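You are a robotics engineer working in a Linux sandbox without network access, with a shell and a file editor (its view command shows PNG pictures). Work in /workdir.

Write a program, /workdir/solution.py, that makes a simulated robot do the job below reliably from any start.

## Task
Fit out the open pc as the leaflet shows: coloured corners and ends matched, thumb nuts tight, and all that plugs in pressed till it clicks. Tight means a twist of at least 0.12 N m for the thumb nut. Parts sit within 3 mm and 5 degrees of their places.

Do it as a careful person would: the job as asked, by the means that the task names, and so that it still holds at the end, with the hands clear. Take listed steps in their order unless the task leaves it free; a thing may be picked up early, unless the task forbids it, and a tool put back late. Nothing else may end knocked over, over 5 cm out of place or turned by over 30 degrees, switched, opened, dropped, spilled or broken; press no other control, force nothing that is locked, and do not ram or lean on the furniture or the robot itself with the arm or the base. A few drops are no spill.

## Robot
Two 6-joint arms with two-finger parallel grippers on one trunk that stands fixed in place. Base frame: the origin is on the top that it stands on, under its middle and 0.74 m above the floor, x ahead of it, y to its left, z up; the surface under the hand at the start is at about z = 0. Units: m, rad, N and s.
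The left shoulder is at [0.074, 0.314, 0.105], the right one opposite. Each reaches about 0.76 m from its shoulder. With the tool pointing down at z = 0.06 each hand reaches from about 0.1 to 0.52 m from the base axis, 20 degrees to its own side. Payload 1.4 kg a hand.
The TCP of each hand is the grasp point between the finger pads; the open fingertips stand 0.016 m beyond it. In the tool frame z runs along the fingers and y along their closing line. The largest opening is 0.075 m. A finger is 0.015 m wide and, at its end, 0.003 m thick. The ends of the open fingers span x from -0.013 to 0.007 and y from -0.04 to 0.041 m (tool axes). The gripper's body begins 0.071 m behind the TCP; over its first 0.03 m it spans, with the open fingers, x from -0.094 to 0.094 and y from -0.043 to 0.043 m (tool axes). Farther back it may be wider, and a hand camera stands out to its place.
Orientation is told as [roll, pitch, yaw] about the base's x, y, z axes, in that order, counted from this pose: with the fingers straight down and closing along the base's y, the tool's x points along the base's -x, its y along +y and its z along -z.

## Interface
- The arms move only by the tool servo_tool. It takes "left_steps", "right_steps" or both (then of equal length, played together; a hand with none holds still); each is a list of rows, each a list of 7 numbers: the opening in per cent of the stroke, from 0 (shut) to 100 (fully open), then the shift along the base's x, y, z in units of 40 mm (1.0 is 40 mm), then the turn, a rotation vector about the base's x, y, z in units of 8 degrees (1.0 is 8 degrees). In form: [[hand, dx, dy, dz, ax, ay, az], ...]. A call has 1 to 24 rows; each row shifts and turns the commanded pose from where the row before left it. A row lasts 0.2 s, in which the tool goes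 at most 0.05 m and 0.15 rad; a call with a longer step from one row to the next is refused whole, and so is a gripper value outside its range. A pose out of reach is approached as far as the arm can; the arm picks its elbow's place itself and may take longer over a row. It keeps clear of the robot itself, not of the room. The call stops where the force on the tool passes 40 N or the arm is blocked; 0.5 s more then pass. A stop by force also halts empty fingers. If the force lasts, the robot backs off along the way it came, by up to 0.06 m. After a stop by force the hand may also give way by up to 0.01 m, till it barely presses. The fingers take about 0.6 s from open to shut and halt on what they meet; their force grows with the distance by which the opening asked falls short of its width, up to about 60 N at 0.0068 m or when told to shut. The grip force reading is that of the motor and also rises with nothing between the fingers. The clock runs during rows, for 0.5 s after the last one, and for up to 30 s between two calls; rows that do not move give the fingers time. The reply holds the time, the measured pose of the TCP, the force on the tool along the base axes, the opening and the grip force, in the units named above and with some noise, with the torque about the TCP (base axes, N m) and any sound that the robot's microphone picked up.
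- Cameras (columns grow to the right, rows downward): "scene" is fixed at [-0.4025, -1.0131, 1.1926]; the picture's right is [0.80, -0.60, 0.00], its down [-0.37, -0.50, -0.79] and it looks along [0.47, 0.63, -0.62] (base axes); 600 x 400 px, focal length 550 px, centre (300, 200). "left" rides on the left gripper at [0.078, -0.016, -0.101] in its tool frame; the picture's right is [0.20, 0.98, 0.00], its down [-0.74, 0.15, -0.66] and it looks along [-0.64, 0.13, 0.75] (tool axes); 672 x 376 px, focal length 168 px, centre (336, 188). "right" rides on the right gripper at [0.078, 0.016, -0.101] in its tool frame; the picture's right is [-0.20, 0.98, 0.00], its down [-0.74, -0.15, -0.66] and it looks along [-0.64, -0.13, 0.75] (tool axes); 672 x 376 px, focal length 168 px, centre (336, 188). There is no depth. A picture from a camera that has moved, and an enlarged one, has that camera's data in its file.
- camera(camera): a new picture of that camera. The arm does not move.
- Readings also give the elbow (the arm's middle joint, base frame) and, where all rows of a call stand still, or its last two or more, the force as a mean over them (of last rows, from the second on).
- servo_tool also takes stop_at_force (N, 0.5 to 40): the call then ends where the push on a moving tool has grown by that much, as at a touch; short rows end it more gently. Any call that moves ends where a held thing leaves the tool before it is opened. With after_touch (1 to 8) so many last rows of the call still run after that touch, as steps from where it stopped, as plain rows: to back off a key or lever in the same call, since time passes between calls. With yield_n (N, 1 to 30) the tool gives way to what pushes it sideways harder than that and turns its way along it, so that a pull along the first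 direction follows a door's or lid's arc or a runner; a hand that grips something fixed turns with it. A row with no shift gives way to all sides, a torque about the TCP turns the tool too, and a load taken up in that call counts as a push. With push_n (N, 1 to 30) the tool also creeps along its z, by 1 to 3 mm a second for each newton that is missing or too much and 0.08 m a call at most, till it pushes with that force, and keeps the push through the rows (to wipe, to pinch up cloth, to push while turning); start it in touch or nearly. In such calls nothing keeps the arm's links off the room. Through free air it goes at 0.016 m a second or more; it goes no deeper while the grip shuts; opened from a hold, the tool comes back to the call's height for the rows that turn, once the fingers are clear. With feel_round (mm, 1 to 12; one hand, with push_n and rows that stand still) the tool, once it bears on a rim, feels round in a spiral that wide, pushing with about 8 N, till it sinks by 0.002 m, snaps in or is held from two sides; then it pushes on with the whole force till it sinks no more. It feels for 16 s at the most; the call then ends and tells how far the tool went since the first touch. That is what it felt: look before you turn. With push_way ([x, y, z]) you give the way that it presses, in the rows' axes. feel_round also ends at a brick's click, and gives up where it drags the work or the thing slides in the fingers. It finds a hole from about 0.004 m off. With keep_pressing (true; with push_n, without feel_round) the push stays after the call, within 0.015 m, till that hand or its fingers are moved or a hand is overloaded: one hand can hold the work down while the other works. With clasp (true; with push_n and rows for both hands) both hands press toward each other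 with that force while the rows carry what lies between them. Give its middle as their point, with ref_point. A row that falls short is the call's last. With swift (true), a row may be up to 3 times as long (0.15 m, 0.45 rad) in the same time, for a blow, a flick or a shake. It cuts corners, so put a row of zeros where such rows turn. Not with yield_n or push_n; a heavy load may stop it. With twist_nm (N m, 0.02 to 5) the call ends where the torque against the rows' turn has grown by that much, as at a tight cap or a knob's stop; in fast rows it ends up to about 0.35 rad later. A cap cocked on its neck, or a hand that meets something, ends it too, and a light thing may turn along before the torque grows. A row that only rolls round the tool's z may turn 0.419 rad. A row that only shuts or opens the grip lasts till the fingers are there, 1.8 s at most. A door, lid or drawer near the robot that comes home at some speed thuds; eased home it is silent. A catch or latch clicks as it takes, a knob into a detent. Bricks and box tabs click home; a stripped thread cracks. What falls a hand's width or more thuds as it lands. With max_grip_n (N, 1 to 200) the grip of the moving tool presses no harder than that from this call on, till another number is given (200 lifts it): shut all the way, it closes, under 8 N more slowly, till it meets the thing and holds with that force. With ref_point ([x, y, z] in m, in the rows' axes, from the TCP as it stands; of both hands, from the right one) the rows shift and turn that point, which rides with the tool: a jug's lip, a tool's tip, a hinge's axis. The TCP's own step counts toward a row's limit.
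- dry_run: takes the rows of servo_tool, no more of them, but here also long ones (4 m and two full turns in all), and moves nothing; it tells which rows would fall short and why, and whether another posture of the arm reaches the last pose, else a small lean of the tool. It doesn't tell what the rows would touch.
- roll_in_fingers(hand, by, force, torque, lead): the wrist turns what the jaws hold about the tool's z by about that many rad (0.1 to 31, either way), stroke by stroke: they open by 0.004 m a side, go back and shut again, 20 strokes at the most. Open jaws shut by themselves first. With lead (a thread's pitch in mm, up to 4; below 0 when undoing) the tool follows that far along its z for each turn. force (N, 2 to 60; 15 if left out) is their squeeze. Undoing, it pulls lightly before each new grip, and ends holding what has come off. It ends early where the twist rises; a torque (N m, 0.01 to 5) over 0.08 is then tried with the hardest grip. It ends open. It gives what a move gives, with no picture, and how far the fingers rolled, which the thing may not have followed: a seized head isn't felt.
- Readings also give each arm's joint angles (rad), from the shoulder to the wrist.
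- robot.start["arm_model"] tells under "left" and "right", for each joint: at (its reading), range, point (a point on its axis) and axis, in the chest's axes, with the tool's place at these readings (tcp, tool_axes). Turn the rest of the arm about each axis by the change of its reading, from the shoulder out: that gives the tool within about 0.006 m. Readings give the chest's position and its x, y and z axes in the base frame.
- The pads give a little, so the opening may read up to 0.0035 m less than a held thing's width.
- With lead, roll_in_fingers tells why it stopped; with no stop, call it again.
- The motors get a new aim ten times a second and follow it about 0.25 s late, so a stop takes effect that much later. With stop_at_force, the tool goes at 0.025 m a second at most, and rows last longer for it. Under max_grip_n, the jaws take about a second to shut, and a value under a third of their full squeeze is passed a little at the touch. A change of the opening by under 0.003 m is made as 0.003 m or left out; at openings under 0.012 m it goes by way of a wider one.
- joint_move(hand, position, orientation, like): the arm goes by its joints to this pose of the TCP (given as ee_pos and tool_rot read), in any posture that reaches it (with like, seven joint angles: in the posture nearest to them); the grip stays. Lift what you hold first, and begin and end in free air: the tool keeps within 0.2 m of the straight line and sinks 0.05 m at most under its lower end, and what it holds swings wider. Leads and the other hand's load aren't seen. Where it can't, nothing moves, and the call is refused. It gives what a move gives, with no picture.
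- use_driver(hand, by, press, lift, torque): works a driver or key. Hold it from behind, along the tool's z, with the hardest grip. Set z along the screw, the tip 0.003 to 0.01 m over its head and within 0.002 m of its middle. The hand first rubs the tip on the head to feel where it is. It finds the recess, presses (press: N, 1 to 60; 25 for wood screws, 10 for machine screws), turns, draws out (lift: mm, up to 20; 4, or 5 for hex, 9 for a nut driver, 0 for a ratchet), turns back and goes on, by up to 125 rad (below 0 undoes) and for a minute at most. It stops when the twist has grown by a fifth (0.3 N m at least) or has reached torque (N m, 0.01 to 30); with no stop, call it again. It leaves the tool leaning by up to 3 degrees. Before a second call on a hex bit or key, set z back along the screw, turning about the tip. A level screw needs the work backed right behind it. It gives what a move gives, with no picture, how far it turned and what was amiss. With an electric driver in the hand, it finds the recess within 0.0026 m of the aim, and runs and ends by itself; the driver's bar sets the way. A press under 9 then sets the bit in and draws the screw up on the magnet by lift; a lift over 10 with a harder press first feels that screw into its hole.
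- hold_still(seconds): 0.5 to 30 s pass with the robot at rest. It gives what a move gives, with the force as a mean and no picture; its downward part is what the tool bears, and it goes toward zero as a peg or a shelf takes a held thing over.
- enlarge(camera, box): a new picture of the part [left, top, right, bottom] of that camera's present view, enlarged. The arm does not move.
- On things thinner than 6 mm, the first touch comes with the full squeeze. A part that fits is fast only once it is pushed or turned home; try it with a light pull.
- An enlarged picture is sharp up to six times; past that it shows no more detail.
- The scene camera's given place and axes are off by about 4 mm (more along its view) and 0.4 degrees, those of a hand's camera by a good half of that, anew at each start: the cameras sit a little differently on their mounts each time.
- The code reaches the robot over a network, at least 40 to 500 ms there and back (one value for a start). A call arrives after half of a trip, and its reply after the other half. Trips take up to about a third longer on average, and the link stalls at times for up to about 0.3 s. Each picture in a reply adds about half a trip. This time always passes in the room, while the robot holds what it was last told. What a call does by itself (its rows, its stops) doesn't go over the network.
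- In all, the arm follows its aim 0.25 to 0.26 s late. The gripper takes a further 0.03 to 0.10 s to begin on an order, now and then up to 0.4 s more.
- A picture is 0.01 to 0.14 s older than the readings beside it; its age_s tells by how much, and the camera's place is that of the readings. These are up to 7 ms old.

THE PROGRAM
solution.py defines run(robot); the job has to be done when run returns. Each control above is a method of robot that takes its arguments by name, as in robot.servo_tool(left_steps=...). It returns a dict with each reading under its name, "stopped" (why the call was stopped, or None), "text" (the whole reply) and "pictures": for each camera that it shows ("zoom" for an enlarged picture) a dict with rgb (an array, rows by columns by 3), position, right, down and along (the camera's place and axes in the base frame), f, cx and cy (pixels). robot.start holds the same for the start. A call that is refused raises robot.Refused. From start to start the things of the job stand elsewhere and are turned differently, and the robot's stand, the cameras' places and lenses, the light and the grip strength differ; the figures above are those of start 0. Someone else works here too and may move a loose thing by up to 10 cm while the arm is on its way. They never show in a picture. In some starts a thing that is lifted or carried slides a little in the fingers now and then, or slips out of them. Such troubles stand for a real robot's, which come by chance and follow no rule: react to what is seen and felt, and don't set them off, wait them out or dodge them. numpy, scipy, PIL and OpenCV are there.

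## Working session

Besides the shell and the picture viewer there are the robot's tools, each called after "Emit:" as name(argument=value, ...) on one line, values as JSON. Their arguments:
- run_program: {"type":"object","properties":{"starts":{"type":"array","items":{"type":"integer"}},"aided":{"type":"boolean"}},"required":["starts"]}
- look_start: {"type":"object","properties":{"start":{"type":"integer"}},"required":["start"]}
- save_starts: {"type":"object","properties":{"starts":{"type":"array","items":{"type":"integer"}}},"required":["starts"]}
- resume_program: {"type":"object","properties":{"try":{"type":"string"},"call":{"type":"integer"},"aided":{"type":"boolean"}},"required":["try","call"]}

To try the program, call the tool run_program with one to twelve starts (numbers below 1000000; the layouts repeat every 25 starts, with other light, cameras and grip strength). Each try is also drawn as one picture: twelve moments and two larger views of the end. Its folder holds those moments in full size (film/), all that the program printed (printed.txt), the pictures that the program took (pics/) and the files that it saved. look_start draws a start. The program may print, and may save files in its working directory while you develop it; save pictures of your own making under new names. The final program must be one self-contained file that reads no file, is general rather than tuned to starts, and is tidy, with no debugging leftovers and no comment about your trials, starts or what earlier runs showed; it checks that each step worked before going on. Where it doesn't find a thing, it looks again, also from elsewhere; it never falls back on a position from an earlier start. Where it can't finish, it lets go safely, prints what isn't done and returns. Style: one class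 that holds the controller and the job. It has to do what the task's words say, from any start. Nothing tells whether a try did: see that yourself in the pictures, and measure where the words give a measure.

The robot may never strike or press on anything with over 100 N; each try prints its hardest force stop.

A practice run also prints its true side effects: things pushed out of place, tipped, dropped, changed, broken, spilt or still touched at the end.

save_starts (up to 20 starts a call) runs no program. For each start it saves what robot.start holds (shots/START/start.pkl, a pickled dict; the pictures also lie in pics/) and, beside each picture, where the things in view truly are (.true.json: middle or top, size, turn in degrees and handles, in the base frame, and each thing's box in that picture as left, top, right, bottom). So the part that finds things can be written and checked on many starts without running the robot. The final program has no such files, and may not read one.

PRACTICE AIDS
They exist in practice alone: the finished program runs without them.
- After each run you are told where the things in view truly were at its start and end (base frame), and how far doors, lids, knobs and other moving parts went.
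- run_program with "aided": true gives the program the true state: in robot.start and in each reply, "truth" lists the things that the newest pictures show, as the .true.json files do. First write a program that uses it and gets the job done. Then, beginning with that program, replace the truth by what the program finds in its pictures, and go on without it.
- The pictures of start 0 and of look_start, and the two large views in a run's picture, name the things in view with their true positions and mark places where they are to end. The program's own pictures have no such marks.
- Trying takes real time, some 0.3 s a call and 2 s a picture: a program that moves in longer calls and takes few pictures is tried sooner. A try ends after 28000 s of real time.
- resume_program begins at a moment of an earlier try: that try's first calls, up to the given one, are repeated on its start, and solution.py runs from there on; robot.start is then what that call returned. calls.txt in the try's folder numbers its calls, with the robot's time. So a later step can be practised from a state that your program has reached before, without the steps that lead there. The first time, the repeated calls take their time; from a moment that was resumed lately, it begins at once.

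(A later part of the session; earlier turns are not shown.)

```bash
cd /workdir && wc -l src/*.py && cat src/l_look.py
```

```text
   103 src/a_head.py
    96 src/b_solids.py
   235 src/c_models.py
   240 src/d_vision.py
   360 src/d_vision2.py
   237 src/e_arm.py
    55 src/f_map.py
    55 src/f_plan.py
   323 src/g_robot.py
   147 src/h_calib.py
   151 src/i_find.py
   253 src/j_plan.py
    96 src/k_work.py
   217 src/l_look.py
   387 src/m_hand.py
   119 src/n_job.py
  3074 total

    # ------------------------------------------------------------ looking closely

    def look_over(self, arm, shape, frame, spare):
        return self.look_at(arm, apply(frame, shape.bulk[0].points), spare)

    def post_witness(self, arm, shape, frame):
        """Brings the other hand to where its camera sees a shape from the side; gives a list of the hands that see it."""
        other, links = self.other(arm), self.links(arm, arm.joints)
        points = apply(frame, shape.skin[::len(shape.skin) // 20 + 1])
        middle = points.mean(0)
        aloft = middle[Z] >= 0.1
        joints = self.viewpoints(other, np.tile(middle, (9000, 1)), (0.18, 0.55), -0.2 if aloft else 0.3)[:600]
        sights = (self.links(other, joints).tool @ other.mount)[:, :3, 3] - middle
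        lines = points + np.geomspace(0.008, 0.2, 24)[:, None, None, None] * unit(sights)[:, None]
        free = (room_over(self.levels, lines) >= 0) & (room_along(*links.points[2:4], lines) > 0.04)
        tool = frame @ inverse(arm.load.pose) if arm.load else links.tool
        free &= room_beside(hand_solids(arm.side, round(arm.width, 3)), apply(inverse(tool), lines)) > 0
        parallax = length(np.cross(unit(sights), unit((links.tool @ arm.mount)[:3, 3] - middle)))
        worth = free.all(0).mean(1) * parallax * (np.abs(unit(sights) @ links.tool[:3, Y]) + (0.2 if aloft else 0.7))
        worth /= np.maximum(length(sights), 0.28)
        room = self.room_for(other, joints) if len(joints) else worth
        costs = np.where((room > 0.04) & (worth > 0), -worth * np.minimum(room + 0.05, 0.12), np.inf)
        if any(self.visit(other, goal, 3) for goal in joints[cheapest(costs)[:4]]):
            return [arm, other]
        trace('NO WITNESS', len(joints))  #dbg
        return [arm]

    def inspect(self, arm, part):
        """Tells from close by where a resting part is; gives its pose as this hand sees it, or None where it lies far off."""
        kind, before = part.kind, part.pose
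        look = lambda hands: self.prepare([self.look_over(hand, part.shape, before, 0.02) for hand in hands], [part])
        views, others = look([arm]), self.scene([part])
        if unhidden(views[0], apply(before, part.shape.skin)) < 0.6:
            views += look(self.post_witness(arm, part.shape, before)[1:])
            self.park(self.other(arm))
        best = weigh(views, kind, before, others)
        rivals = [weigh(views, kind, bedded(kind, frame), others) for frame in mistakable(kind, before)]
        if best.merit < 0.3:
            near = lambda points: length(points - apply(before, part.shape.middle)) < 0.04
            rivals.append(detect(views, kind, near, self.present([part]), self.random) or best)
        best = max([best] + rivals, key=lambda seen: credit(kind, seen) * (1.07 if seen is best else 1))
        trace('inspect', kind.name, 'found %.2f merit %.2f' % (best.found, best.merit), steps(before, best.pose), 'at', best.pose[:3, 3] / MM, 'rivals', ' '.join('%.2f' % (credit(kind, r) / (credit(kind, best) + 1e-6)) for r in rivals))  #dbg
        shot(views, part.shape, best.pose, others, 'inspect')  #dbg
        frame = aligned(kind, bedded(kind, best.pose), before)
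        moved = length(apply(frame, part.shape.skin) - apply(before, part.shape.skin)).max()
        if best.merit < (0.13 if moved < 0.02 else 0.2):
            self.lose(part, "is not where it was", doubted=True)
        part.pose, part.merit = frame, best.merit
        if moved < 5 * MM:
            return shifted(part.pose, (apply(best.pose, part.shape.middle) - apply(part.pose, part.shape.middle)))
        return None

    def lose(self, part, why, doubted=False):
        """Strikes off a part's pose, so that it will be looked for, lying any way up."""
        part.last, part.pose, part.seat = apply(part.pose, part.shape.middle), None, None
        part.kind, part.misses = tumbled(part.kind), 0
        part.doubted += [part.last] * doubted
        raise Trouble(f"the {part.kind.name} {why}")

    def unseat(self, part, why):
        """Enters that a part is not in its seat after all, so that it will be taken up again."""
        part.kind, part.seat = tumbled(part.kind), None
        raise Trouble(f"the {part.kind.name} {why}")

    def miss_load(self, arm):
        load, arm.load = arm.load, None
        load.part.pose = self.tool(arm) @ load.pose
        self.lose(load.part, "slipped out of the fingers")

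    def feel_load(self, arm):
        """Checks that the part is still between the fingers; gives its pose."""
        if arm.load.width > THIN and arm.width < 0.6 * MM:
            self.miss_load(arm)
        arm.load.part.pose = self.tool(arm) @ arm.load.pose
        return arm.load.part.pose

    def fit_load(self, arm, views, others):
        """Tells from these views, its own hand's first, how a part sits in the fingers.

        Only a second view shows a great change, and of a round part only one from across the fingers."""
        load, tool = arm.load, views[0].tool
        shape, guess, spread = load.part.shape, tool @ load.pose, slack_of(load.pose)
        seen = fit(views, shape, guess, spread / 6, others, 5)
        across = lambda view: abs(unit(view.pose[:3, 3] - guess[:3, 3]) @ tool[:3, Y]) > 0.35 * load.part.kind.round
        if any(across(view) and unhidden(view, apply(guess, shape.skin)) > 0.4 for view in self.prepare(views[1:])):
            wide = home_in(views, shape, guess, spread, others, self.random, 0.9, slack_of(load.pose, 4), 1.25 if load.sure else 1.1)
            great = length(apply(wide.pose, shape.skin) - apply(guess, shape.skin)).max() > 4 * MM
            if wide.found > (0.4 if great else CLEAR):
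                seen, load.sure = wide, True
        trace('load', load.part.kind.name, 'views %d found %.2f width %.1f' % (len(views), seen.found, arm.width / MM), steps(pose(position=PAD), aligned(load.part.kind, inverse(tool) @ seen.pose, load.pose) @ inverse(load.pose) @ pose(position=PAD)))  #dbg
        shot(views, shape, seen.pose, others, 'load')  #dbg
        load.found = seen.found
        if seen.found > 0.2:
            load.pose = aligned(load.part.kind, inverse(tool) @ seen.pose, load.pose)

    def load_views(self, arm):
        """Pictures of the held part in free air from its own hand and, if there is a place for that, the other."""
        shape, frame = arm.load.part.shape, self.feel_load(arm)
        hands = self.post_witness(arm, shape, frame)
        views = [self.look_over(arm, shape, self.feel_load(arm), 0.015)]
        for other in hands[1:]:
            fingers, tool = fingers_shape(round(arm.width, 4)), views[0].tool
            side = self.look_at(other, np.r_[apply(frame, shape.skin), apply(tool, fingers.skin)], 0.01)
            holder = side.own.pop(1)
            laid = register(side, fingers, tool, apply(tool, PAD), [(shape, frame)], self.random)
            if laid.found > 0.2:
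                move_view(side, laid.shift)
                side.own.append(holder)
                views.append(side)
        return views

    def check_load(self, arm):
        """Looks how the part sits in the fingers, in free air, and from the side too if it shows badly."""
        self.fit_load(arm, [self.look_over(arm, arm.load.part.shape, self.feel_load(arm), 0.015)], self.scene())
        if arm.load.found < 0.25 and arm.load.width > THIN:
            arm.load.sure = False
            self.fit_load(arm, self.load_views(arm), self.scene())

    def show_load(self, arm):
        """Holds the part up between the arms and weighs the ways in which it may sit; puts it down if none fits."""
        load, kind = arm.load, arm.load.part.kind
        options = self.solve(arm, meeting_poses(arm.side)[:600])
        tools = self.links(arm, options).tool
        shown_well = 4 * np.abs(tools[:, :3, Y] @ unit(np.array([-0.2, -arm.side, 0.6]))) + 10 * arm.side * tools[:, Y, 3]
        options = options[np.argsort(length(options - arm.joints) - shown_well)[:100]]
        self.park(self.other(arm))
        self.travel(arm, options[np.minimum(self.room_for(arm, options), 0.06).argmax()])
        views = self.load_views(arm)
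        self.fit_load(arm, views, [])
        swings = pose(position=PAD) @ pose(spin(Y, np.array([25, -25, 50, -50, 75, -75]) * DEG)) @ pose(position=-PAD)
        flips = [frame for frame in mistakable(kind, load.pose) if length(gap(load.pose, aligned(kind, frame, load.pose))[:3]) > 1]
        starts, tool = [load.pose, *(swings @ load.pose), *flips], views[0].tool
        fits = [fit(views, kind.shape, tool @ start, slack_of(start) * 2, [], 5) for start in starts]
        credits = np.array([seen.found * seen.count ** 0.35 for seen in fits])
        credits[:1 + len(swings)] *= 0.93 if load.refused and kind.leans > 1 else 1.1
        credits[0] *= 1.05
        best = fits[credits.argmax()]
        trace('shown', kind.name, 'refused' * load.refused, 'found %.2f' % best.found, 'choice', credits.argmax(), ' '.join('%.2f' % c for c in credits / (credits.max() + 1e-9)))  #dbg
        shot(views, kind.shape, best.pose, [], 'shown')  #dbg
        if best.found > 0.2:
            load.pose = aligned(kind, inverse(tool) @ best.pose, load.pose)
        load.sure, load.refused = True, False
        if best.found < 0.2:
            self.put_down(arm)
            self.lose(load.part, "could not be made out in the fingers")

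    def move_pc(self, frame):
        """Enters that the PC now stands at this pose, with all that is fitted in it."""
        trace('PC MOVED', steps(self.pc.pose, level(frame)))  #dbg
        shift = level(frame) @ inverse(self.pc.pose)
        for thing in [self.pc] + [thing for thing in self.things if thing.seat is not None]:
            thing.pose = shift @ thing.pose
        self.chart()

    def seat_views(self, hands, part, place):
        """Pictures of a part and its place in the PC from these hands, each laid onto what the part is fitted to."""
        base = next((t for t in self.things if t.kind and t.kind.name == part.kind.base), self.pc)
        points = np.r_[apply(part.pose, part.shape.skin), apply(self.pc.pose @ place, np.c_[0.05 * np.array(SIGNS), np.zeros(4)])]
        views = []
        for hand in hands:
            view, middle = self.look_at(hand, points, 0.008), apply(self.pc.pose, place[:3, 3])
            eye = view.pose
            if not self.lay_onto(view, base, part, middle):
                if views:
                    break
                self.pc.astray = True
                raise Trouble(f"the seat of the {part.kind.name} could not be made out")
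            drift, before = eye @ inverse(view.pose), self.pc.pose
            if not views and length((apply(drift, middle) - middle)[:2]) > 4 * MM:
                self.move_pc(drift @ before)
                move_view(view, self.pc.pose @ inverse(before))
            views.append(view)
        return views

    def lay_onto(self, view, base, part, point):
        """Lays a view onto a base or, where that leaves doubt, onto the PC with all in it; tells whether it could."""
        hiding = lambda *things: self.scene([part, *things]) + [(part.shape, part.pose)]
        laid = register(view, base.shape, base.pose, point, hiding(base), self.random)
        if laid.found < 0.4 or length(laid.offset) > 4 * MM:
            fitted = [thing for thing in self.things if thing.seat is not None and thing is not part]
            whole = joined(self.pc.shape, [(thing.shape, inverse(self.pc.pose) @ thing.pose) for thing in fitted])
            rival = register(view, whole, self.pc.pose, point, hiding(self.pc, *fitted), self.random)
            if laid.found < CLEAR or (rival.merit > laid.merit and length(rival.offset - laid.offset) > 3 * MM):
                laid = rival
        if laid.found > 0.2:
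            move_view(view, laid.shift)
        shot([view], base.shape, base.pose, hiding(base), 'base')  #dbg
        return laid.found > 0.2

    def as_read(self, view, place):
        """A place in the PC as the readings of the arm that took this view have it."""
        return self.links(view.arm, view.joints).tool @ inverse(view.tool) @ self.pc.pose @ place

    def sight_seat(self, hands, place):
        """Looks at the held part over its place; gives that as the first hand's readings have it."""
        arm = hands[0]
        self.feel_load(arm)
        views = self.seat_views(hands, arm.load.part, place)
        self.fit_load(arm, views, self.scene())
        return self.as_read(views[0], place)

    def check_seated(self, hands, part, place):
        """Looks at a part that was let go in its place; tells by how much it stands too high."""
        views = self.seat_views(hands, part, place)
        others, shape, frame = self.scene([part]), part.shape, self.pc.pose @ place
        spread = about(pose(position=-shape.middle), doubt(1.5, 1.5))
        seen = home_in(views, shape, part.pose, spread, others, self.random, 0.4, 16 * spread, 1.2)
        part.pose = aligned(part.kind, seen.pose, frame)
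        off = gap(frame, part.pose)
        trace('seated', part.kind.name, 'views %d found %.2f' % (len(views), seen.found), steps(frame, part.pose))  #dbg
        shot(views, shape, part.pose, others, 'seated')  #dbg
        if seen.found < 0.15:
            self.lose(part, "is not to be seen in its seat")
        if length(off[3:5]) > 3.5 * MM or length(off[:2]) > part.kind.slant or off[5] > part.kind.proud + 2.2 * MM:
            self.unseat(part, "does not sit well")
        return off[5]
```

```bash
cd /workdir && cat src/m_hand.py
```

```text
    # ------------------------------------------------------------ handling the parts

    def grasp(self, arm, part, grip):
        """Shuts the fingers and checks that the part is between them."""
        opening = arm.opening
        for _ in range(3):
            self.grip(arm, 0)
            if arm.width < grip.width:
                break
        trace('closed width %.1f for %.1f' % (arm.width / MM, grip.width / MM), level=1 if abs(arm.width - grip.width + MM) > MM else 2)  #dbg
        widest = max(grip.width, grip.opening - 2 * SLACK) + (4.5 * MM if grip.width > 0.02 else 2.5 * MM)
        if self.other(arm).load:
            widest = grip.width + 1.5 * MM
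        if not max(grip.width - 5.5 * MM, 0.6 * MM if grip.width > THIN else -MM) < arm.width < widest:
            self.grip(arm, opening)
            self.miss(part, "was missed by the fingers")
        arm.load = Record(part=part, pose=inverse(grip.pose), width=grip.width, sure=False, refused=False, found=0, drifts=[])

    def miss(self, part, why):
        """Gives up a try at a part; after two of them it is looked for anew."""
        part.misses += 1
        if part.misses > 1 and not any(arm.load for arm in self.arms):
            self.lose(part, why, doubted=True)
        raise Trouble(f"the {part.kind.name} {why}")

    def release(self, arm):
        load, arm.load = arm.load, None
        load.part.pose = self.tool(arm) @ load.pose
        self.grip(arm, max(load.width, arm.width) + 2 * SLACK)

    def way_in(self, arm, part, tool):
        """The shift back from a grip on a part along which the open hand comes to it most freely."""
        upward = unit(UP - tool[:3, Y] * tool[Z, Y])
        ways = unit(np.array([upward, upward - tool[:3, Z], -tool[:3, Z]]))
        shifts = ways[:, None] * np.linspace(0.25, 1, 7)[:, None] * HOVER
        tools = shifted(tool, shifts.reshape(-1, 3))
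        joints = self.solve(arm, tools)
        room = np.minimum(self.room(arm, joints, arm.opening),
                          room_to_hand(apply(inverse(tools) @ part.pose, part.kind.skin), arm.opening).min(1))
        reached = np.minimum.accumulate(self.reach(arm, joints).reshape(3, -1) > 0.015, 1)
        worth = np.minimum(np.minimum.accumulate(room.reshape(3, -1), 1), 3.5 * MM) + 0.1 * shifts[..., Z]
        return shifts.reshape(-1, 3)[np.where(reached, worth, -1).argmax()]

    def take(self, arm, part, grip):
        """Picks a part up, unless a close look shows it to lie otherwise."""
        self.chart()
        self.park(self.other(arm))
        self.grip(arm, grip.opening)
        self.chart(part)
        back = self.way_in(arm, part, part.pose @ grip.approach)
        self.chart()
        self.go_near(arm, shifted(part.pose @ grip.approach, back))
        lay = self.inspect(arm, part)
        if lay is None:
            return
        self.chart(part)
        tool = lay @ grip.approach
        self.steer(arm, shifted(tool, 0.75 * back), 1.5 * MM)
        tips = apply(part.pose @ grip.approach, fingertips(arm.opening))
        low = apply(part.pose, part.kind.skin)[:, Z].max() < tips[:, Z].min() + 0.014
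        beyond = 4 * MM * (low and room_over(self.levels, tips, 9).min() < 4 * MM)
        if self.creep(arm, shifted(tool, -beyond * unit(back)), 8 * MM) > 3.5 * MM + beyond:
            self.miss(part, "could not be got at")
        if beyond:
            self.relax(arm)
        self.grasp(arm, part, grip)
        self.withdraw(arm, HOVER * UP, 3)
        if arm.width > grip.width + 1.5 * MM:
            arm.load.pose = inverse(grip.approach)
        self.check_load(arm)
        if grip.width <= THIN:
            view = self.look_over(arm, part.shape, lay, 0.02)
            if fit([view], part.shape, lay, doubt(1, 2), self.scene()).found > arm.load.found:
                self.creep(arm, tool, 8 * MM)
                self.release(arm)
                self.miss(part, "did not come up")
        part.misses = 0

    def shove(self, arm, part, tool, shift):
        """Sets the shut fingertips down in this pose and slides a part along with them, unless it lies otherwise."""
        self.chart()
        self.park(self.other(arm))
        self.grip(arm, 0)
        before = part.pose
        self.go_near(arm, shifted(tool, 0.5 * HOVER * UP))
        lay = self.inspect(arm, part)
        if lay is None:
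            return
        tool = shifted(tool, apply(lay, part.shape.middle) - apply(before, part.shape.middle))
        if self.creep(arm, shifted(tool, -7 * MM * UP), 5 * MM) > 11 * MM:
            self.miss(part, "could not be got at")
        start = self.tool(arm)
        joints = self.solve(arm, shifted(start, np.linspace(0, 1, 9)[:, None] * shift))
        leads = FRICTION / STIFFNESS * np.tanh(np.gradient(joints, axis=0) / 0.003)
        leads += deflection(arm.side, joints, 2 * unit(shift) - 4 * UP)
        try:
            self.glide(arm, joints + leads, 0.15)
        finally:
            trace('shoved', (self.tool(arm) - start)[:3, 3] / MM, 'of', shift / MM, 'F', arm.force)  #dbg
            part.pose = shifted(part.pose, (self.tool(arm) - start)[:3, 3] * [1, 1, 0])
        self.relax(arm)
        self.withdraw(arm, 1.5 * HOVER * UP, 3)
        self.inspect(arm, part)

    def set_down(self, arm, frame):
        """Stands the held part on the table."""
        self.chart()
        self.park(self.other(arm))
        self.go_near(arm, shifted(frame @ inverse(arm.load.pose), 0.5 * HOVER * UP))
        self.check_load(arm)
        if self.creep(arm, shifted(frame @ inverse(arm.load.pose), -4 * MM * UP), 5 * MM) > 11 * MM:
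            raise Trouble(f"something lies where the {arm.load.part.kind.name} was to be set down")
        self.relax(arm)
        self.release(arm)
        self.withdraw(arm, HOVER * UP)

    def put_down(self, arm):
        """Lays the held part on the table, on a side of its own if the grip allows."""
        load, part = arm.load, arm.load.part
        self.chart()
        part.kind = tumbled(part.kind)
        hanging = spin(Y, np.array([-30, 0, 30]) * DEG) @ DOWNWARD @ load.pose[:3, :3]
        turns = spin(Z, np.arange(8)[:, None] * 45 * DEG) @ np.r_[part.kind.rests, hanging]
        points = apply(pose(turns.reshape(-1, 3, 3)), part.shape.skin)
        feet = np.c_[points.mean(1)[:, :2], points[..., Z].min(1)]
        spots = self.free_spots(length(part.shape.high - part.shape.low) / 2, 5, least=-1)
        frames = pose(turns.reshape(-1, 3, 3), spots[:, None] - feet).reshape(-1, 4, 4)
        shaky = 10 * (np.arange(turns.shape[1]) >= len(part.kind.rests)) + 60 * np.ptp(points[:turns.shape[1], :, Z], axis=1)
        costs = self.rate_picks(arm, part.kind, frames, grip_of(load)).reshape(-1, len(shaky)) + shaky
        if np.isinf(costs.min()):
            raise Trouble(f"there is no place to put the {part.kind.name} down")
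        self.set_down(arm, frames[costs.argmin()])

    def hand_over(self, giver, joints, grip):
        """Passes the held part to the other hand."""
        taker, part = self.other(giver), giver.load.part
        self.chart()
        self.park(taker)
        wider = as_grips([(grip.pose, grip.width + 0.01, 0)])
        room = min(room_between(grip_of(giver.load), wider).min(),
                   room_to_hand(apply(inverse(grip.pose), part.kind.skin), wider.opening[0]).min())
        self.grip(taker, wider.opening[0] if room > MM else grip.opening)
        self.go_near(giver, self.links(giver, joints).tool)
        before = giver.load.pose
        self.fit_load(giver, self.load_views(giver), [])
        if not giver.load.sure:
            return self.show_load(giver)
        if length(apply(giver.load.pose @ grip.pose, PAD) - apply(before @ grip.pose, PAD)) > 6 * MM:
            return
        frame = self.feel_load(giver)
        offer = joined(part.shape, [(fingers_shape(round(giver.width, 4)), inverse(giver.load.pose))])
        points = np.r_[part.shape.skin, apply(inverse(giver.load.pose), [[0, 0, -0.02], [0, 0, TIP]])]
        self.go_near(taker, frame @ grip.pose @ BACK)
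        for back in (0.6, 0):
            self.feel_load(giver)
            view = self.look_at(taker, apply(frame, points), 0.02)
            del view.own[1]
            spread = about(pose(position=-part.shape.middle), doubt(0.6, 3 if back else 1.5))
            seen = home_in([view], offer, frame, spread, [], self.random, 0.3)
            trace('offer found %.2f' % seen.found, steps(frame, seen.pose))  #dbg
            shot([view], offer, seen.pose, [], 'offer')  #dbg
            if seen.found > 0.2:
                frame = seen.pose
            elif not back:
                raise Trouble(f"the {taker.name} hand could not make out the {part.kind.name}")
            if self.creep(taker, frame @ grip.pose @ pose(position=[0, 0, -back * HOVER]), 8 * MM) > 3 * MM:
                raise Trouble(f"the {taker.name} hand could not get at the {part.kind.name}")
        self.grasp(taker, part, grip)
        self.release(giver)
        self.withdraw(giver, -HOVER * self.tool(giver)[:3, Z])
        self.glide(giver, self.route(giver, self.parking(giver)) or [giver.joints])
        self.check_load(taker)

    def insert(self, arm, seat):
        """Brings the held part over its seat and fits it, unless a look shows that its grip won't do."""
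        load, part, kind = arm.load, arm.load.part, arm.load.part.kind
        self.chart()
        if load.refused:
            return self.show_load(arm)
        self.park(self.other(arm))
        turn = self.rate_seats(arm, kind, self.seat_poses(kind, seat), grip_of(load)).argmin()
        place = pose(position=seat) @ kind.turns[turn]
        self.go_near(arm, holding(load, self.pc.pose @ place, kind.entry + 0.012))
        hands = self.post_witness(arm, part.shape, shifted(self.pc.pose @ place, kind.entry * UP))
        seen = self.sight_seat(hands, place)
        if not load.sure:
            return self.show_load(arm)
        if not self.can_seat(arm, place):
            return
        self.steer(arm, holding(load, seen, kind.entry + 0.007), 1.5 * MM)
        clicks = self.clicks
        seen = self.push_home(hands, place)
        self.release(arm)
        part.pose = self.pc.pose @ place @ inverse(seen) @ part.pose
        self.withdraw(arm, 0.7 * HOVER * UP, 3)
        if kind.clicks and self.clicks <= clicks:
            self.lose(part, "came out again")
        height = 0 if kind.clicks else self.check_seated(hands, part, place)
        if kind.proud and height < 0.5 * kind.proud:
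            self.unseat(part, "stands beside its stud")
        part.seat, part.pose = seat, shifted(self.pc.pose @ place, (height if kind.proud else 0) * UP)

    def can_seat(self, arm, place):
        """Tells whether the hand has the reach and the room to bring its load, as it now sits, into this place."""
        return self.rate_seats(arm, arm.load.part.kind, (self.pc.pose @ place)[None], grip_of(arm.load)).min() < np.inf

    def lodging(self, arm, seen, margin=0):
        """How high the held part stands over its place as seen, and whether it has entered that or is squarely on its rim."""
        load, kind = arm.load, arm.load.part.kind
        local = inverse(seen) @ self.tool(arm) @ load.pose
        height, aside = apply(local, kind.shape.foot)[:, Z].max(), length(local[:2, 3])
        near = (0.6 * kind.proud or -(6 if kind.clicks else 3) * MM) < height < kind.entry + 2.5 * MM
        near &= aside < (2.5 if kind.round else 3.5) * MM + margin
        entered = near and height < 0.65 * kind.entry + 0.2 * kind.proud
        square = abs(local[X, 3]) < kind.snug * (1 + len(load.drifts) / 8)
        trace('  seen', steps(seen, self.tool(arm) @ arm.load.pose), 'height %.1f' % (height / MM), 'F', arm.force, 'in' if entered else 'rim' if near and square else 'askew' if near else '')  #dbg
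        return Record(seen=seen, height=height, entered=entered, on_rim=near and square and not entered)

    def touch_down(self, hands, place, seen, peck):
        """Lowers the held part till it touches, allowing for how it has drifted on that way before; gives its lodging."""
        arm, load, clicks = hands[0], hands[0].load, self.clicks
        kind = load.part.kind
        beside = lambda frame: (self.tool(arm) @ load.pose - frame)[:3, 3] * [1, 1, 0]
        peck = peck * spin(Z, self.random.uniform(0, 2 * math.pi))[:, X] * [math.isinf(kind.snug), 1, 0]
        aim = shifted(seen, seen[:3, :3] @ peck - sum(load.drifts) / (len(load.drifts) + 1))
        self.steer(arm, holding(load, aim, kind.entry + 0.003), 0.5 * MM, [1, 1, 0.25])
        self.creep(arm, holding(load, aim, -3 * MM), 3 * MM)
        trace('touch aimed', (aim - seen)[:2, 3] / MM, 'click' if self.clicks > clicks else '')  #dbg
        felt, drift = self.lodging(arm, seen), beside(aim) - beside(seen) / 2
        if self.clicks > clicks:
            return felt
        seen = self.sight_seat(hands, place)
        load.drifts.append(np.clip(drift + beside(seen) / 2, -2.5 * MM, 2.5 * MM))
        return self.lodging(arm, seen, 3 * MM * (kind.round and felt.entered))

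    def push_home(self, hands, place):
        """Feels the held part into its place and presses it; gives the place as the hand's readings have it."""
        arm, load, clicks, vain = hands[0], hands[0].load, self.clicks, 0
        kind, seen = load.part.kind, self.sight_seat(hands, place)
        for peck in PECKS:
            lodged = self.touch_down(hands, place, seen, peck)
            if self.clicks <= clicks and kind.force > FEEL and lodged.on_rim:
                self.feel_in(arm)
                if self.clicks <= clicks:
                    lodged = self.lodging(arm, self.sight_seat(hands, place))
            seen = lodged.seen
            if self.clicks > clicks:
                break
            if load.found < 0.2 and not kind.clicks:
                raise Trouble(f"the {kind.name} has shifted in the fingers")
            if lodged.entered or (lodged.on_rim and peck and kind.entry < 0.01):
                miss = (seen - self.tool(arm) @ load.pose)[:3, 3] * [1, 1, 0]
                self.press(arm, kind.force, 3 * miss / max(length(miss), 0.8 * MM), clicks)
                if self.clicks > clicks or not kind.clicks:
                    return seen
                vain += 1
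            else:
                self.relax(arm)
                vain += not kind.proud - 2 * MM < lodged.height < kind.entry + 2.5 * MM
            self.lift_out(arm, kind.entry - min(lodged.height, kind.entry))
            if self.clicks <= clicks:
                seen = self.sight_seat(hands, place)
            if self.clicks > clicks or vain > 1 or not self.can_seat(arm, place):
                break
        if self.clicks <= clicks:
            load.refused = True
            raise Trouble(f"the {kind.name} does not go home")
        self.press(arm, 0.6 * kind.force, np.zeros(3), self.clicks)
        return seen

    def pull(self, arm, forces):
        """Pulls the held part upward with one force after the other; tells whether it came free or clicked home."""
        joints, start, clicks = arm.joints, self.tool(arm), self.clicks
        for force in forces:
            halted = self.ease(arm, joints + deflection(arm.side, joints, force * UP), 2)["halt"]
            gave = self.clicks > clicks or (arm.force[Z] > -7 and (self.tool(arm) - start)[Z, 3] > 7 * MM)
            trace('   pull', force, 'moved', (self.tool(arm) - start)[:3, 3] / MM, 'F', arm.force, 'gave' if gave else '')  #dbg
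            if halted or gave:
                break
        self.relax(arm)
        return gave

    def hold_down(self, arm, point):
        """Bears on the PC near a point with the shut fingertips, if there is a way to."""
        try:
            self.grip(arm, 0)
            tool = self.plan_hold(arm, point)
            self.go_near(arm, tool)
            self.creep(arm, shifted(tool, -0.024 * UP), 6 * MM)
            self.ease(arm, arm.joints + deflection(arm.side, arm.joints, -HOLD * UP), 2)
            trace('holding down', (self.tool(arm) - tool)[:3, 3] / MM, 'F', arm.force, 'at', apply(inverse(self.pc.pose) @ tool, TIP * UP) / MM, 'tilt %.0f' % (math.acos(-tool[Z, Z]) / DEG))  #dbg
        except self.mishaps as trouble:
            print(f"The PC is not held down: {trouble}.")
            isinstance(trouble, (ValueError, IndexError)) and print('CRASH', _tb.format_exc()[-1200:])  #dbg

    def lift_out(self, arm, depth):
        """Lifts the held part from this depth out of its seat; where it sticks, the other hand holds the PC down."""
        other, part, clicks = self.other(arm), arm.load.part, self.clicks
        if depth < MM or not part.kind.clicks:
            self.withdraw(arm, (depth + 4 * MM) * UP, 2)
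        elif not self.pull(arm, [12]):
            self.hold_down(other, part.pose[:3, 3])
            gave = self.pull(arm, [17, 22, 26, 30, 34, 38])
            self.relax(other)
            self.withdraw(other, 0.5 * HOVER * UP)
            if not gave:
                self.release(arm)
                raise Impasse(f"the {part.kind.name} is stuck half way in its seat")
            if self.clicks <= clicks:
                raise Trouble(f"the {part.kind.name} jammed and was drawn out again")

    # ------------------------------------------------------------ the thumb nuts

    def plan_strokes(self, nut):
        """The arm that can turn a nut farthest in one grip, and the tool's poses on that stroke in the nut's axes."""
        self.chart(nut)
        turns = pose(spin(Z, np.arange(0, -360, -10) * DEG), [0, 0, 0.0295])
        best = Record(worth=0)
        for arm, tilt in itertools.product(self.arms, range(0, 41, 8)):
            grips = turns @ pose(spin(Y, -tilt * DEG) @ DOWNWARD) @ pose(position=[0, 0, -TIP])
            costs = self.rate(arm, self.pc.pose @ pose(position=nut.seat) @ grips, np.full(36, 0.016), np.full(36, 0.033), 0.02)
            order = np.roll(np.arange(36), -costs.argmax())
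            run = max(np.split(order, np.nonzero(np.isinf(costs[order]))[0]), key=len)[1:]
            run = run[max(len(run) - 18, 0) // 2:][:18]
            worth = (len(run) - 1) * (1 - tilt / 55) - costs[run].mean() if len(run) > 3 else 0
            if worth > best.worth:
                best = Record(worth=worth, arm=arm, grips=grips[run])
        if best.worth == 0:
            raise Trouble("no way was found to turn the thumb nut")
        trace('strokes', best.arm.name, 'tilt %.0f' % (math.acos(-best.grips[0][Z, Z]) / DEG), 'run', len(best.grips))  #dbg
        return best.arm, best.grips

    def stroke(self, arm, tools, twist):
        """Grips a nut, turns it through these poses and goes back open; gives the angle and whether the twist stopped it."""
        start, joints = self.tool(arm), self.solve(arm, tools)
        if length((tools[0] - start)[:3, 3] * [1, 1, 0.7]) > 2.5 * MM:
            self.steer(arm, tools[0], 1.5 * MM, [1, 1, 0.6])
        leads = np.linspace(1, 1.5, len(joints))[:, None] * deflection(arm.side, joints, -2.5 * UP)
        leads[-1] = 0
        arm.opening = 0
        reply = self.send(arm, np.r_[[arm.aim], self.paced(arm, (joints + leads)[1:])], twist_nm=twist)
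        tight, width, end = "torque" in str(reply["halt"]), arm.width, self.tool(arm)
        reached = length(gap(tools, end)[:, :3]).argmin()
        trace('stroke %.0f' % (length(gap(start, end)[:3]) / DEG), 'w %.1f tq' % (width / MM), arm.torque[2] * 1e3, 'F', arm.force, (start - tools[0])[:3, 3] / MM, (end - tools[reached])[:3, 3] / MM, 'tight' if tight else reply['halt'] or '', level=1.5)  #dbg
        if not tight:
            self.unhindered(arm, reply)
        if abs(width - 0.0155) > 3 * MM:
            raise Trouble("the fingers missed the thumb nut")
        arm.opening = 0.033
        back = self.solve(arm, shifted(tools[reached::-1], np.minimum(np.arange(reached, -1, -1), 2)[:, None] * MM * UP))
        self.unhindered(arm, self.send(arm, np.r_[[arm.aim], self.paced(arm, back + arm.trim)], 1))
        if reached > 2:
            self.learn(arm, tools[0])
        return length(gap(start, end)[:3]), tight

    def tighten(self, nut):
        """Screws a nut down on its stud; tells whether it is tight."""
        arm, grips = self.plan_strokes(nut)
        place = pose(position=nut.seat)
        left = max(gap(self.pc.pose @ place, nut.pose)[5], 0)
        self.chart()
        self.park(self.other(arm))
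        self.grip(arm, 0.033)
        self.go_near(arm, shifted(self.pc.pose @ place @ grips[0], (left + 0.018) * UP))
        seen = self.as_read(self.seat_views([arm], nut, place)[0], place)
        tools = lambda: shifted(seen, max(left, 0) * UP) @ grips
        stops = 0
        try:
            if self.creep(arm, tools()[0], 8 * MM) > 4 * MM:
                raise Trouble("the fingers met something over the thumb nut")
            while stops < 2 and left > -3 * MM:
                angle, tight = self.stroke(arm, tools(), TIGHT if left > -MM else 0.8 * TIGHT)
                left -= PITCH * max(angle, 0.5) / (2 * math.pi)
                stops = stops + 1 if tight else 0
        finally:
            self.grip(arm, 0.033)
        trace('tightened: left %.1f stops %d' % (left / MM, stops))  #dbg
        self.withdraw(arm, 0.7 * HOVER * UP)
        nut.pose = shifted(self.pc.pose @ place, max(left, 0) * UP)
        hands = self.post_witness(arm, nut.shape, nut.pose)
        height = self.check_seated(hands, nut, place)
        nut.pose = shifted(self.pc.pose @ place, max(height, 0) * UP)
        nut.misses += stops < 2
        if nut.misses > 1 and height < 1.8 * MM and stops < 2:
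            self.unseat(nut, "turns without getting tight")
        return height < 1.8 * MM and stops == 2
```

```bash
cd /workdir && cat src/k_work.py src/n_job.py src/f_plan.py && grep -n -i "nut" src/c_models.py src/i_find.py src/j_plan.py | cut -c1-220
```

```text
    # ------------------------------------------------------------ moving finely

    def ease(self, arm, joints, rest=3):
        """A short smooth move of the command to these joint angles."""
        start = unchain(arm.side, arm.aim)
        step = gap(arm.aim, chain(arm.side, joints).tool)
        count = 4 + int(max(length(step[:3]) / 0.06, length(step[3:]) / 0.02))
        shares = (1 - np.cos(np.arange(1, count + 1) * math.pi / count)) / 2
        return self.send(arm, chain(arm.side, start + shares[:, None] * (joints - start)).tool, rest)

    def learn(self, arm, tool):
        """Learns by how much the joints trail on their way to this pose; gives what is left to go."""
        arm.trim = np.clip(arm.trim + 0.8 * (self.solve(arm, tool) - arm.joints - arm.play), -0.1, 0.1)
        here = self.tool(arm)
        trace('   step z %.1f left' % (here[2, 3] / MM), (tool - here)[:3, 3] / MM, 'rot', gap(here, tool)[:3] / DEG, 'F', arm.force, 'lead', (unchain(arm.side, arm.aim) - arm.joints) * 1e3, level=2)  #dbg
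        return Record(shift=(tool - here)[:3, 3], turn=length(gap(here, tool)[:3]))

    def step_to(self, arm, tool):
        joints = self.solve(arm, tool)
        if self.reach(arm, joints) < 0:
            raise Trouble(f"the {arm.name} arm is at the end of its reach")
        self.unhindered(arm, self.ease(arm, np.clip(joints + arm.trim, JOINT_LOW, JOINT_HIGH)))
        return self.learn(arm, tool)

    def relax(self, arm):
        """Takes the push off the hand and leaves it where it is."""
        arm.trim = np.zeros(6)
        self.ease(arm, arm.joints, 2)

    def steer(self, arm, tool, within, weights=1):
        """Brings the tool to this pose in free air."""
        for _ in range(7):
            left = self.step_to(arm, tool)
            if length(left.shift * weights) < within and left.turn < 12 * within:
                break

    def creep(self, arm, tool, stride):
        """Goes straight to this pose step by step; gives how far short of it something stopped the hand."""
        start = self.tool(arm)[:3, 3]
        way, distance = unit(tool[:3, 3] - start), length(tool[:3, 3] - start)
        left, stalls = distance, 0
        for _ in range(int(distance / stride) + 10):
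            before = left
            self.step_to(arm, shifted(tool, -way * max(left - stride, 0)))
            left, strain = (tool[:3, 3] - self.tool(arm)[:3, 3]) @ way, -arm.force @ way - 4 * length(way[:2])
            stalls = (stalls + 1 + (strain > 5.5)) * (before - left < 0.4 * stride and strain > 2.5)
            if left < 0.6 * MM or stalls > 1:
                break
        return left

    def feel_in(self, arm):
        """Bears the held part on a rim and feels round till it sinks in; the command leads so that the hand keeps its tilt."""
        self.ease(arm, arm.joints + deflection(arm.side, arm.joints, -FEEL * UP), 1)
        reply = self.send(arm, np.zeros((0, 4, 4)), 2, push_n=FEEL + 2, feel_round=3, push_way=list(-UP))
        trace('felt', 'F', arm.force, {k: v for k, v in reply.items() if k not in ('text', 'pictures') and not k.startswith(('left_', 'right_', 'chest'))})  #dbg
        if not reply["halt"]:
            self.anchor(arm)
        arm.trim = np.zeros(6)

    def press(self, arm, most, aside, clicks):
        """Presses the held part down ever harder, and with a force aside, till more clicks are heard or the force is at its most."""
        joints = arm.joints
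        lean = lambda force: self.ease(arm, joints + deflection(arm.side, joints, force), 2)
        for force in (8, 16, 22, 27, 31, 35, 38, 41, 44, 47, 50):
            borne = arm.force[Z]
            halted = lean(aside - force * UP)["halt"] or (force > 31 and arm.force[Z] < borne - 12)
            trace('   press', force, 'moved', (self.tool(arm) - self.links(arm, joints).tool)[:3, 3] / MM, 'F', arm.force, level=1.5)  #dbg
            if halted or self.clicks > clicks or arm.force[Z] > most or force > 1.4 * most:
                break
        trace('pressed', force, 'F', arm.force, 'click' if self.clicks > clicks else 'silent')  #dbg
        if force > 31:
            self.anchor(arm)
        elif force > 8 and not halted:
            lean(-3 * UP)
        self.relax(arm)

    def withdraw(self, arm, shift, rest=0):
        """Moves the hand straight by this shift; it turns where the arm can't keep it as it is."""
        if length(shift) > MM:
            joints = self.displaced(arm, self.tool(arm), np.linspace(0, 1, 9)[1:, None] * shift)
            arm.trim = FRICTION / STIFFNESS * np.tanh((joints[-1] - arm.joints) / 0.02)
            if arm.load:
                arm.trim += deflection(arm.side, arm.joints, 1.5 * UP)
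            self.glide(arm, np.clip(joints + arm.trim, JOINT_LOW, JOINT_HIGH), 0.3, rest)

    def go_near(self, arm, tool):
        """Brings the tool to this pose by a clear way, the last of it slowly, and lets it settle there."""
        self.attempt = arm, self.solve(arm, tool)
        if np.abs(self.solve(arm, tool) - arm.joints).max() > 0.12:
            shift = self.headroom(arm, tool)
            above = self.displaced(arm, tool, shift[None])[0]
            self.travel(arm, above)
            if shift.any():
                self.steer(arm, self.links(arm, above).tool, 4 * MM, [1, 1, 0.3])
        self.steer(arm, tool, 3 * MM)

    # ------------------------------------------------------------ the steps of the leaflet

    @property
    def mishaps(self):
        """What may go wrong in a step; a choice among no options at all shows as a ValueError or an IndexError."""
        return Trouble, self.robot.Refused, ValueError, IndexError

    def recover(self):
        """Eases both hands off whatever they touch and takes them clear."""
        self.chart()
        for arm in sorted(self.arms, key=lambda arm: bool(arm.load)):
            try:
                self.relax(arm)
                if not arm.load and arm.width < MM:
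                    self.grip(arm, 2 * SLACK)
                tool = self.tool(arm)
                room = lambda shifts: self.room_for(arm, self.displaced(arm, tool, shifts))
                if self.room_for(arm, arm.joints[None])[0] < 0.02:
                    ways = HOVER * np.array([UP, -tool[:3, Z]])
                    self.withdraw(arm, ways[(room(ways / 3) + room(ways)).argmax()])
                self.anchor(arm)
                if arm.load:
                    arm.load.sure = False
                else:
                    self.park(arm)
            except self.mishaps as trouble:
                print(f"While clearing the hands, {trouble}.")

    def persist(self, step, *arguments):
        """Repeats a step till it tells that it is done, and clears the hands after each setback."""
        self.setbacks = []
        for _ in range(6 * SETBACKS):
            if self.time > PATIENCE:
                break
            try:
                if step(*arguments):
                    return
            except Impasse:
                raise
            except self.mishaps as trouble:
                print(f"Trying again: {trouble}.")
                save(self, 'trouble')  #dbg
                isinstance(trouble, (ValueError, IndexError)) and print('CRASH', _tb.format_exc()[-1200:])  #dbg
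                self.recover()
                self.setbacks.append(self.attempt)
                if len(self.setbacks) > SETBACKS:
                    raise Trouble(trouble) from None
        raise Trouble("it does not get on")

    def advance(self, kind, seat):
        """Does the next thing that brings a part of this kind into this seat; tells whether it is home."""
        if self.pc.astray:
            self.look_for_pc()
        parts = [thing for thing in self.things if thing.kind and thing.kind.name == kind.name]
        for part in parts:
            if part.seat is not None and np.array_equal(part.seat, seat):
                return not kind.proud or self.tighten(part)
        for part in parts:
            if part.pose is None and (part.last is not None or all(p.pose is None or p.seat is not None for p in parts)):
                self.look_for(part)
        holder = next((arm for arm in self.arms if arm.load), None)
        if holder:
            self.feel_load(holder)
            plan = self.plan(holder.load.part, seat)
            plan.then() if plan.cost < np.inf else self.put_down(holder)
            return False
        loose = [part for part in parts if part.seat is None and part.pose is not None]
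        if not loose:
            raise Trouble(f"no {kind.name} was found")
        strayed = [part for part in loose if self.in_pc(apply(part.pose, part.shape.middle)[None])[0]]
        part, plan = min(((part, self.plan(part, seat)) for part in strayed or loose), key=lambda pair: pair[1].cost)
        low = np.ptp(apply(part.pose, part.shape.skin)[:, Z]) < 0.03 or plan.cost == np.inf
        aside = self.plan_shove(part) if low and plan.cost > 3 * REGRIP else plan
        if aside.cost + REGRIP < plan.cost:
            self.shove(aside.arm, part, aside.tool, aside.shift)
        elif plan.cost < np.inf:
            self.take(plan.arm, part, plan.grip)
        else:
            self.lose(part, "lies where no grip was found for it", doubted=True)
        return False

    def let_go(self):
        """Puts what is held down on the table, gently, and takes both hands away."""
        for arm in self.arms * 3:
            try:
                if arm.load:
                    self.put_down(arm)
            except self.mishaps as trouble:
                print(f"While letting go, {trouble}.")
                self.recover()
                self.setbacks.append(self.attempt)
        self.recover()

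    def get_ready(self):
        """Finds the PC, learns the arms' errors on it and takes stock of the table."""
        views = [view for arm in self.arms for view in self.sweep(arm, (0.6, -0.1, -0.8))]
        self.pc.pose = self.find_pc(views)
        self.calibrate()
        self.take_stock(views)
        return True

    def work(self):
        """Does the job in the leaflet's order."""
        steps = [(kind, seat) for kind in self.kinds for seat in kind.seats]
        try:
            self.wake()
            self.persist(self.get_ready)
            while steps:
                self.persist(self.advance, *steps[0])
                steps.pop(0)
            print("The PC is fitted out.")
        except self.mishaps as trouble:
            print(f"Stopped: {trouble}. Not fitted: {', '.join(kind.name for kind, _ in steps)}.")
        self.let_go()


def run(robot):
    Assembler(robot).work()

# ---------------------------------------------------------------- planning

HOVER = 0.04
BACK = pose(position=[0, 0, -HOVER])
PECKS = np.array([0, 0, 0, 1.2, 1.5]) * MM    # how far beside its seat a part is aimed, touch after touch
FEEL = 8    # N, with which a part is felt into its seat
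HOLD = 23    # N, with which the PC is held down against a pull
PITCH = 0.8 * MM
TIGHT = 0.17    # N m
CLEAR = 0.27    # the share of its edges that are found where a thing shows clearly
THIN = 2.5 * MM    # a grip up to this width can't be told from an empty one by the opening
REGRIP = 4    # what a change of grip costs a plan
SETBACKS = 12    # borne in one step before it is given up
PATIENCE = 7200    # s, after which the job is given up


def cheapest(costs):
    """The indices of the finite costs, the lowest first."""
    return np.argsort(costs)[:np.isfinite(costs).sum()]


def grip_of(load):
    return as_grips([(inverse(load.pose), load.width, 0)])


def slack_of(frame, slide=1):
    """The covariance of a step of a part that was gripped to have this pose in the tool's axes, and may have slid."""
    across = math.sqrt(slide)
    return about(pose(position=-PAD) @ frame, doubt([across, 3 * slide, across], [2 * slide, 0.8 * across, 2 * slide]))


def holding(load, frame, height):
    """The tool's pose at which a held part is this high over a pose."""
    return shifted(frame, height * UP) @ inverse(load.pose)


def varied(grips, costs, count):
    """The indices of cheap grips of which no two are much alike."""
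    return thin_out(grips.pose[:len(costs)], costs, [PAD, [0, 0, -0.06], [-0.05, 0, -0.03]], count, 0.016)


def passing_costs(first, second):
    """What it costs to pass a part from each of the first grips to each of the second."""
    room = room_between(first, second)
    return np.where(room > 2 * MM, REGRIP + 6 * MM / np.maximum(room, MM), np.inf)


@functools.lru_cache(2)
def meeting_poses(side):
    """Tool poses, spread at random, that an arm reaches with ease in the air between the two arms."""
    random = np.random.default_rng(1)
    tools = pose(Rotation.from_quat(random.normal(size=(40000, 4))).as_matrix(),
                 random.uniform([0.17, -0.12, 0.1], [0.42, 0.12, 0.32], (40000, 3)))
    return tools[leeway(unchain(side, tools)) > 0.15][:4000]
src/c_models.py:84:def nut_shape():
src/c_models.py:153:    pressed with up to force N; a nut then stands proud mm over its seat. It jams where it enters
src/c_models.py:183:        kind("thumb nut", nut_shape(), ["yellow"], [(*stud, 29.8) for stud in STUDS],
```

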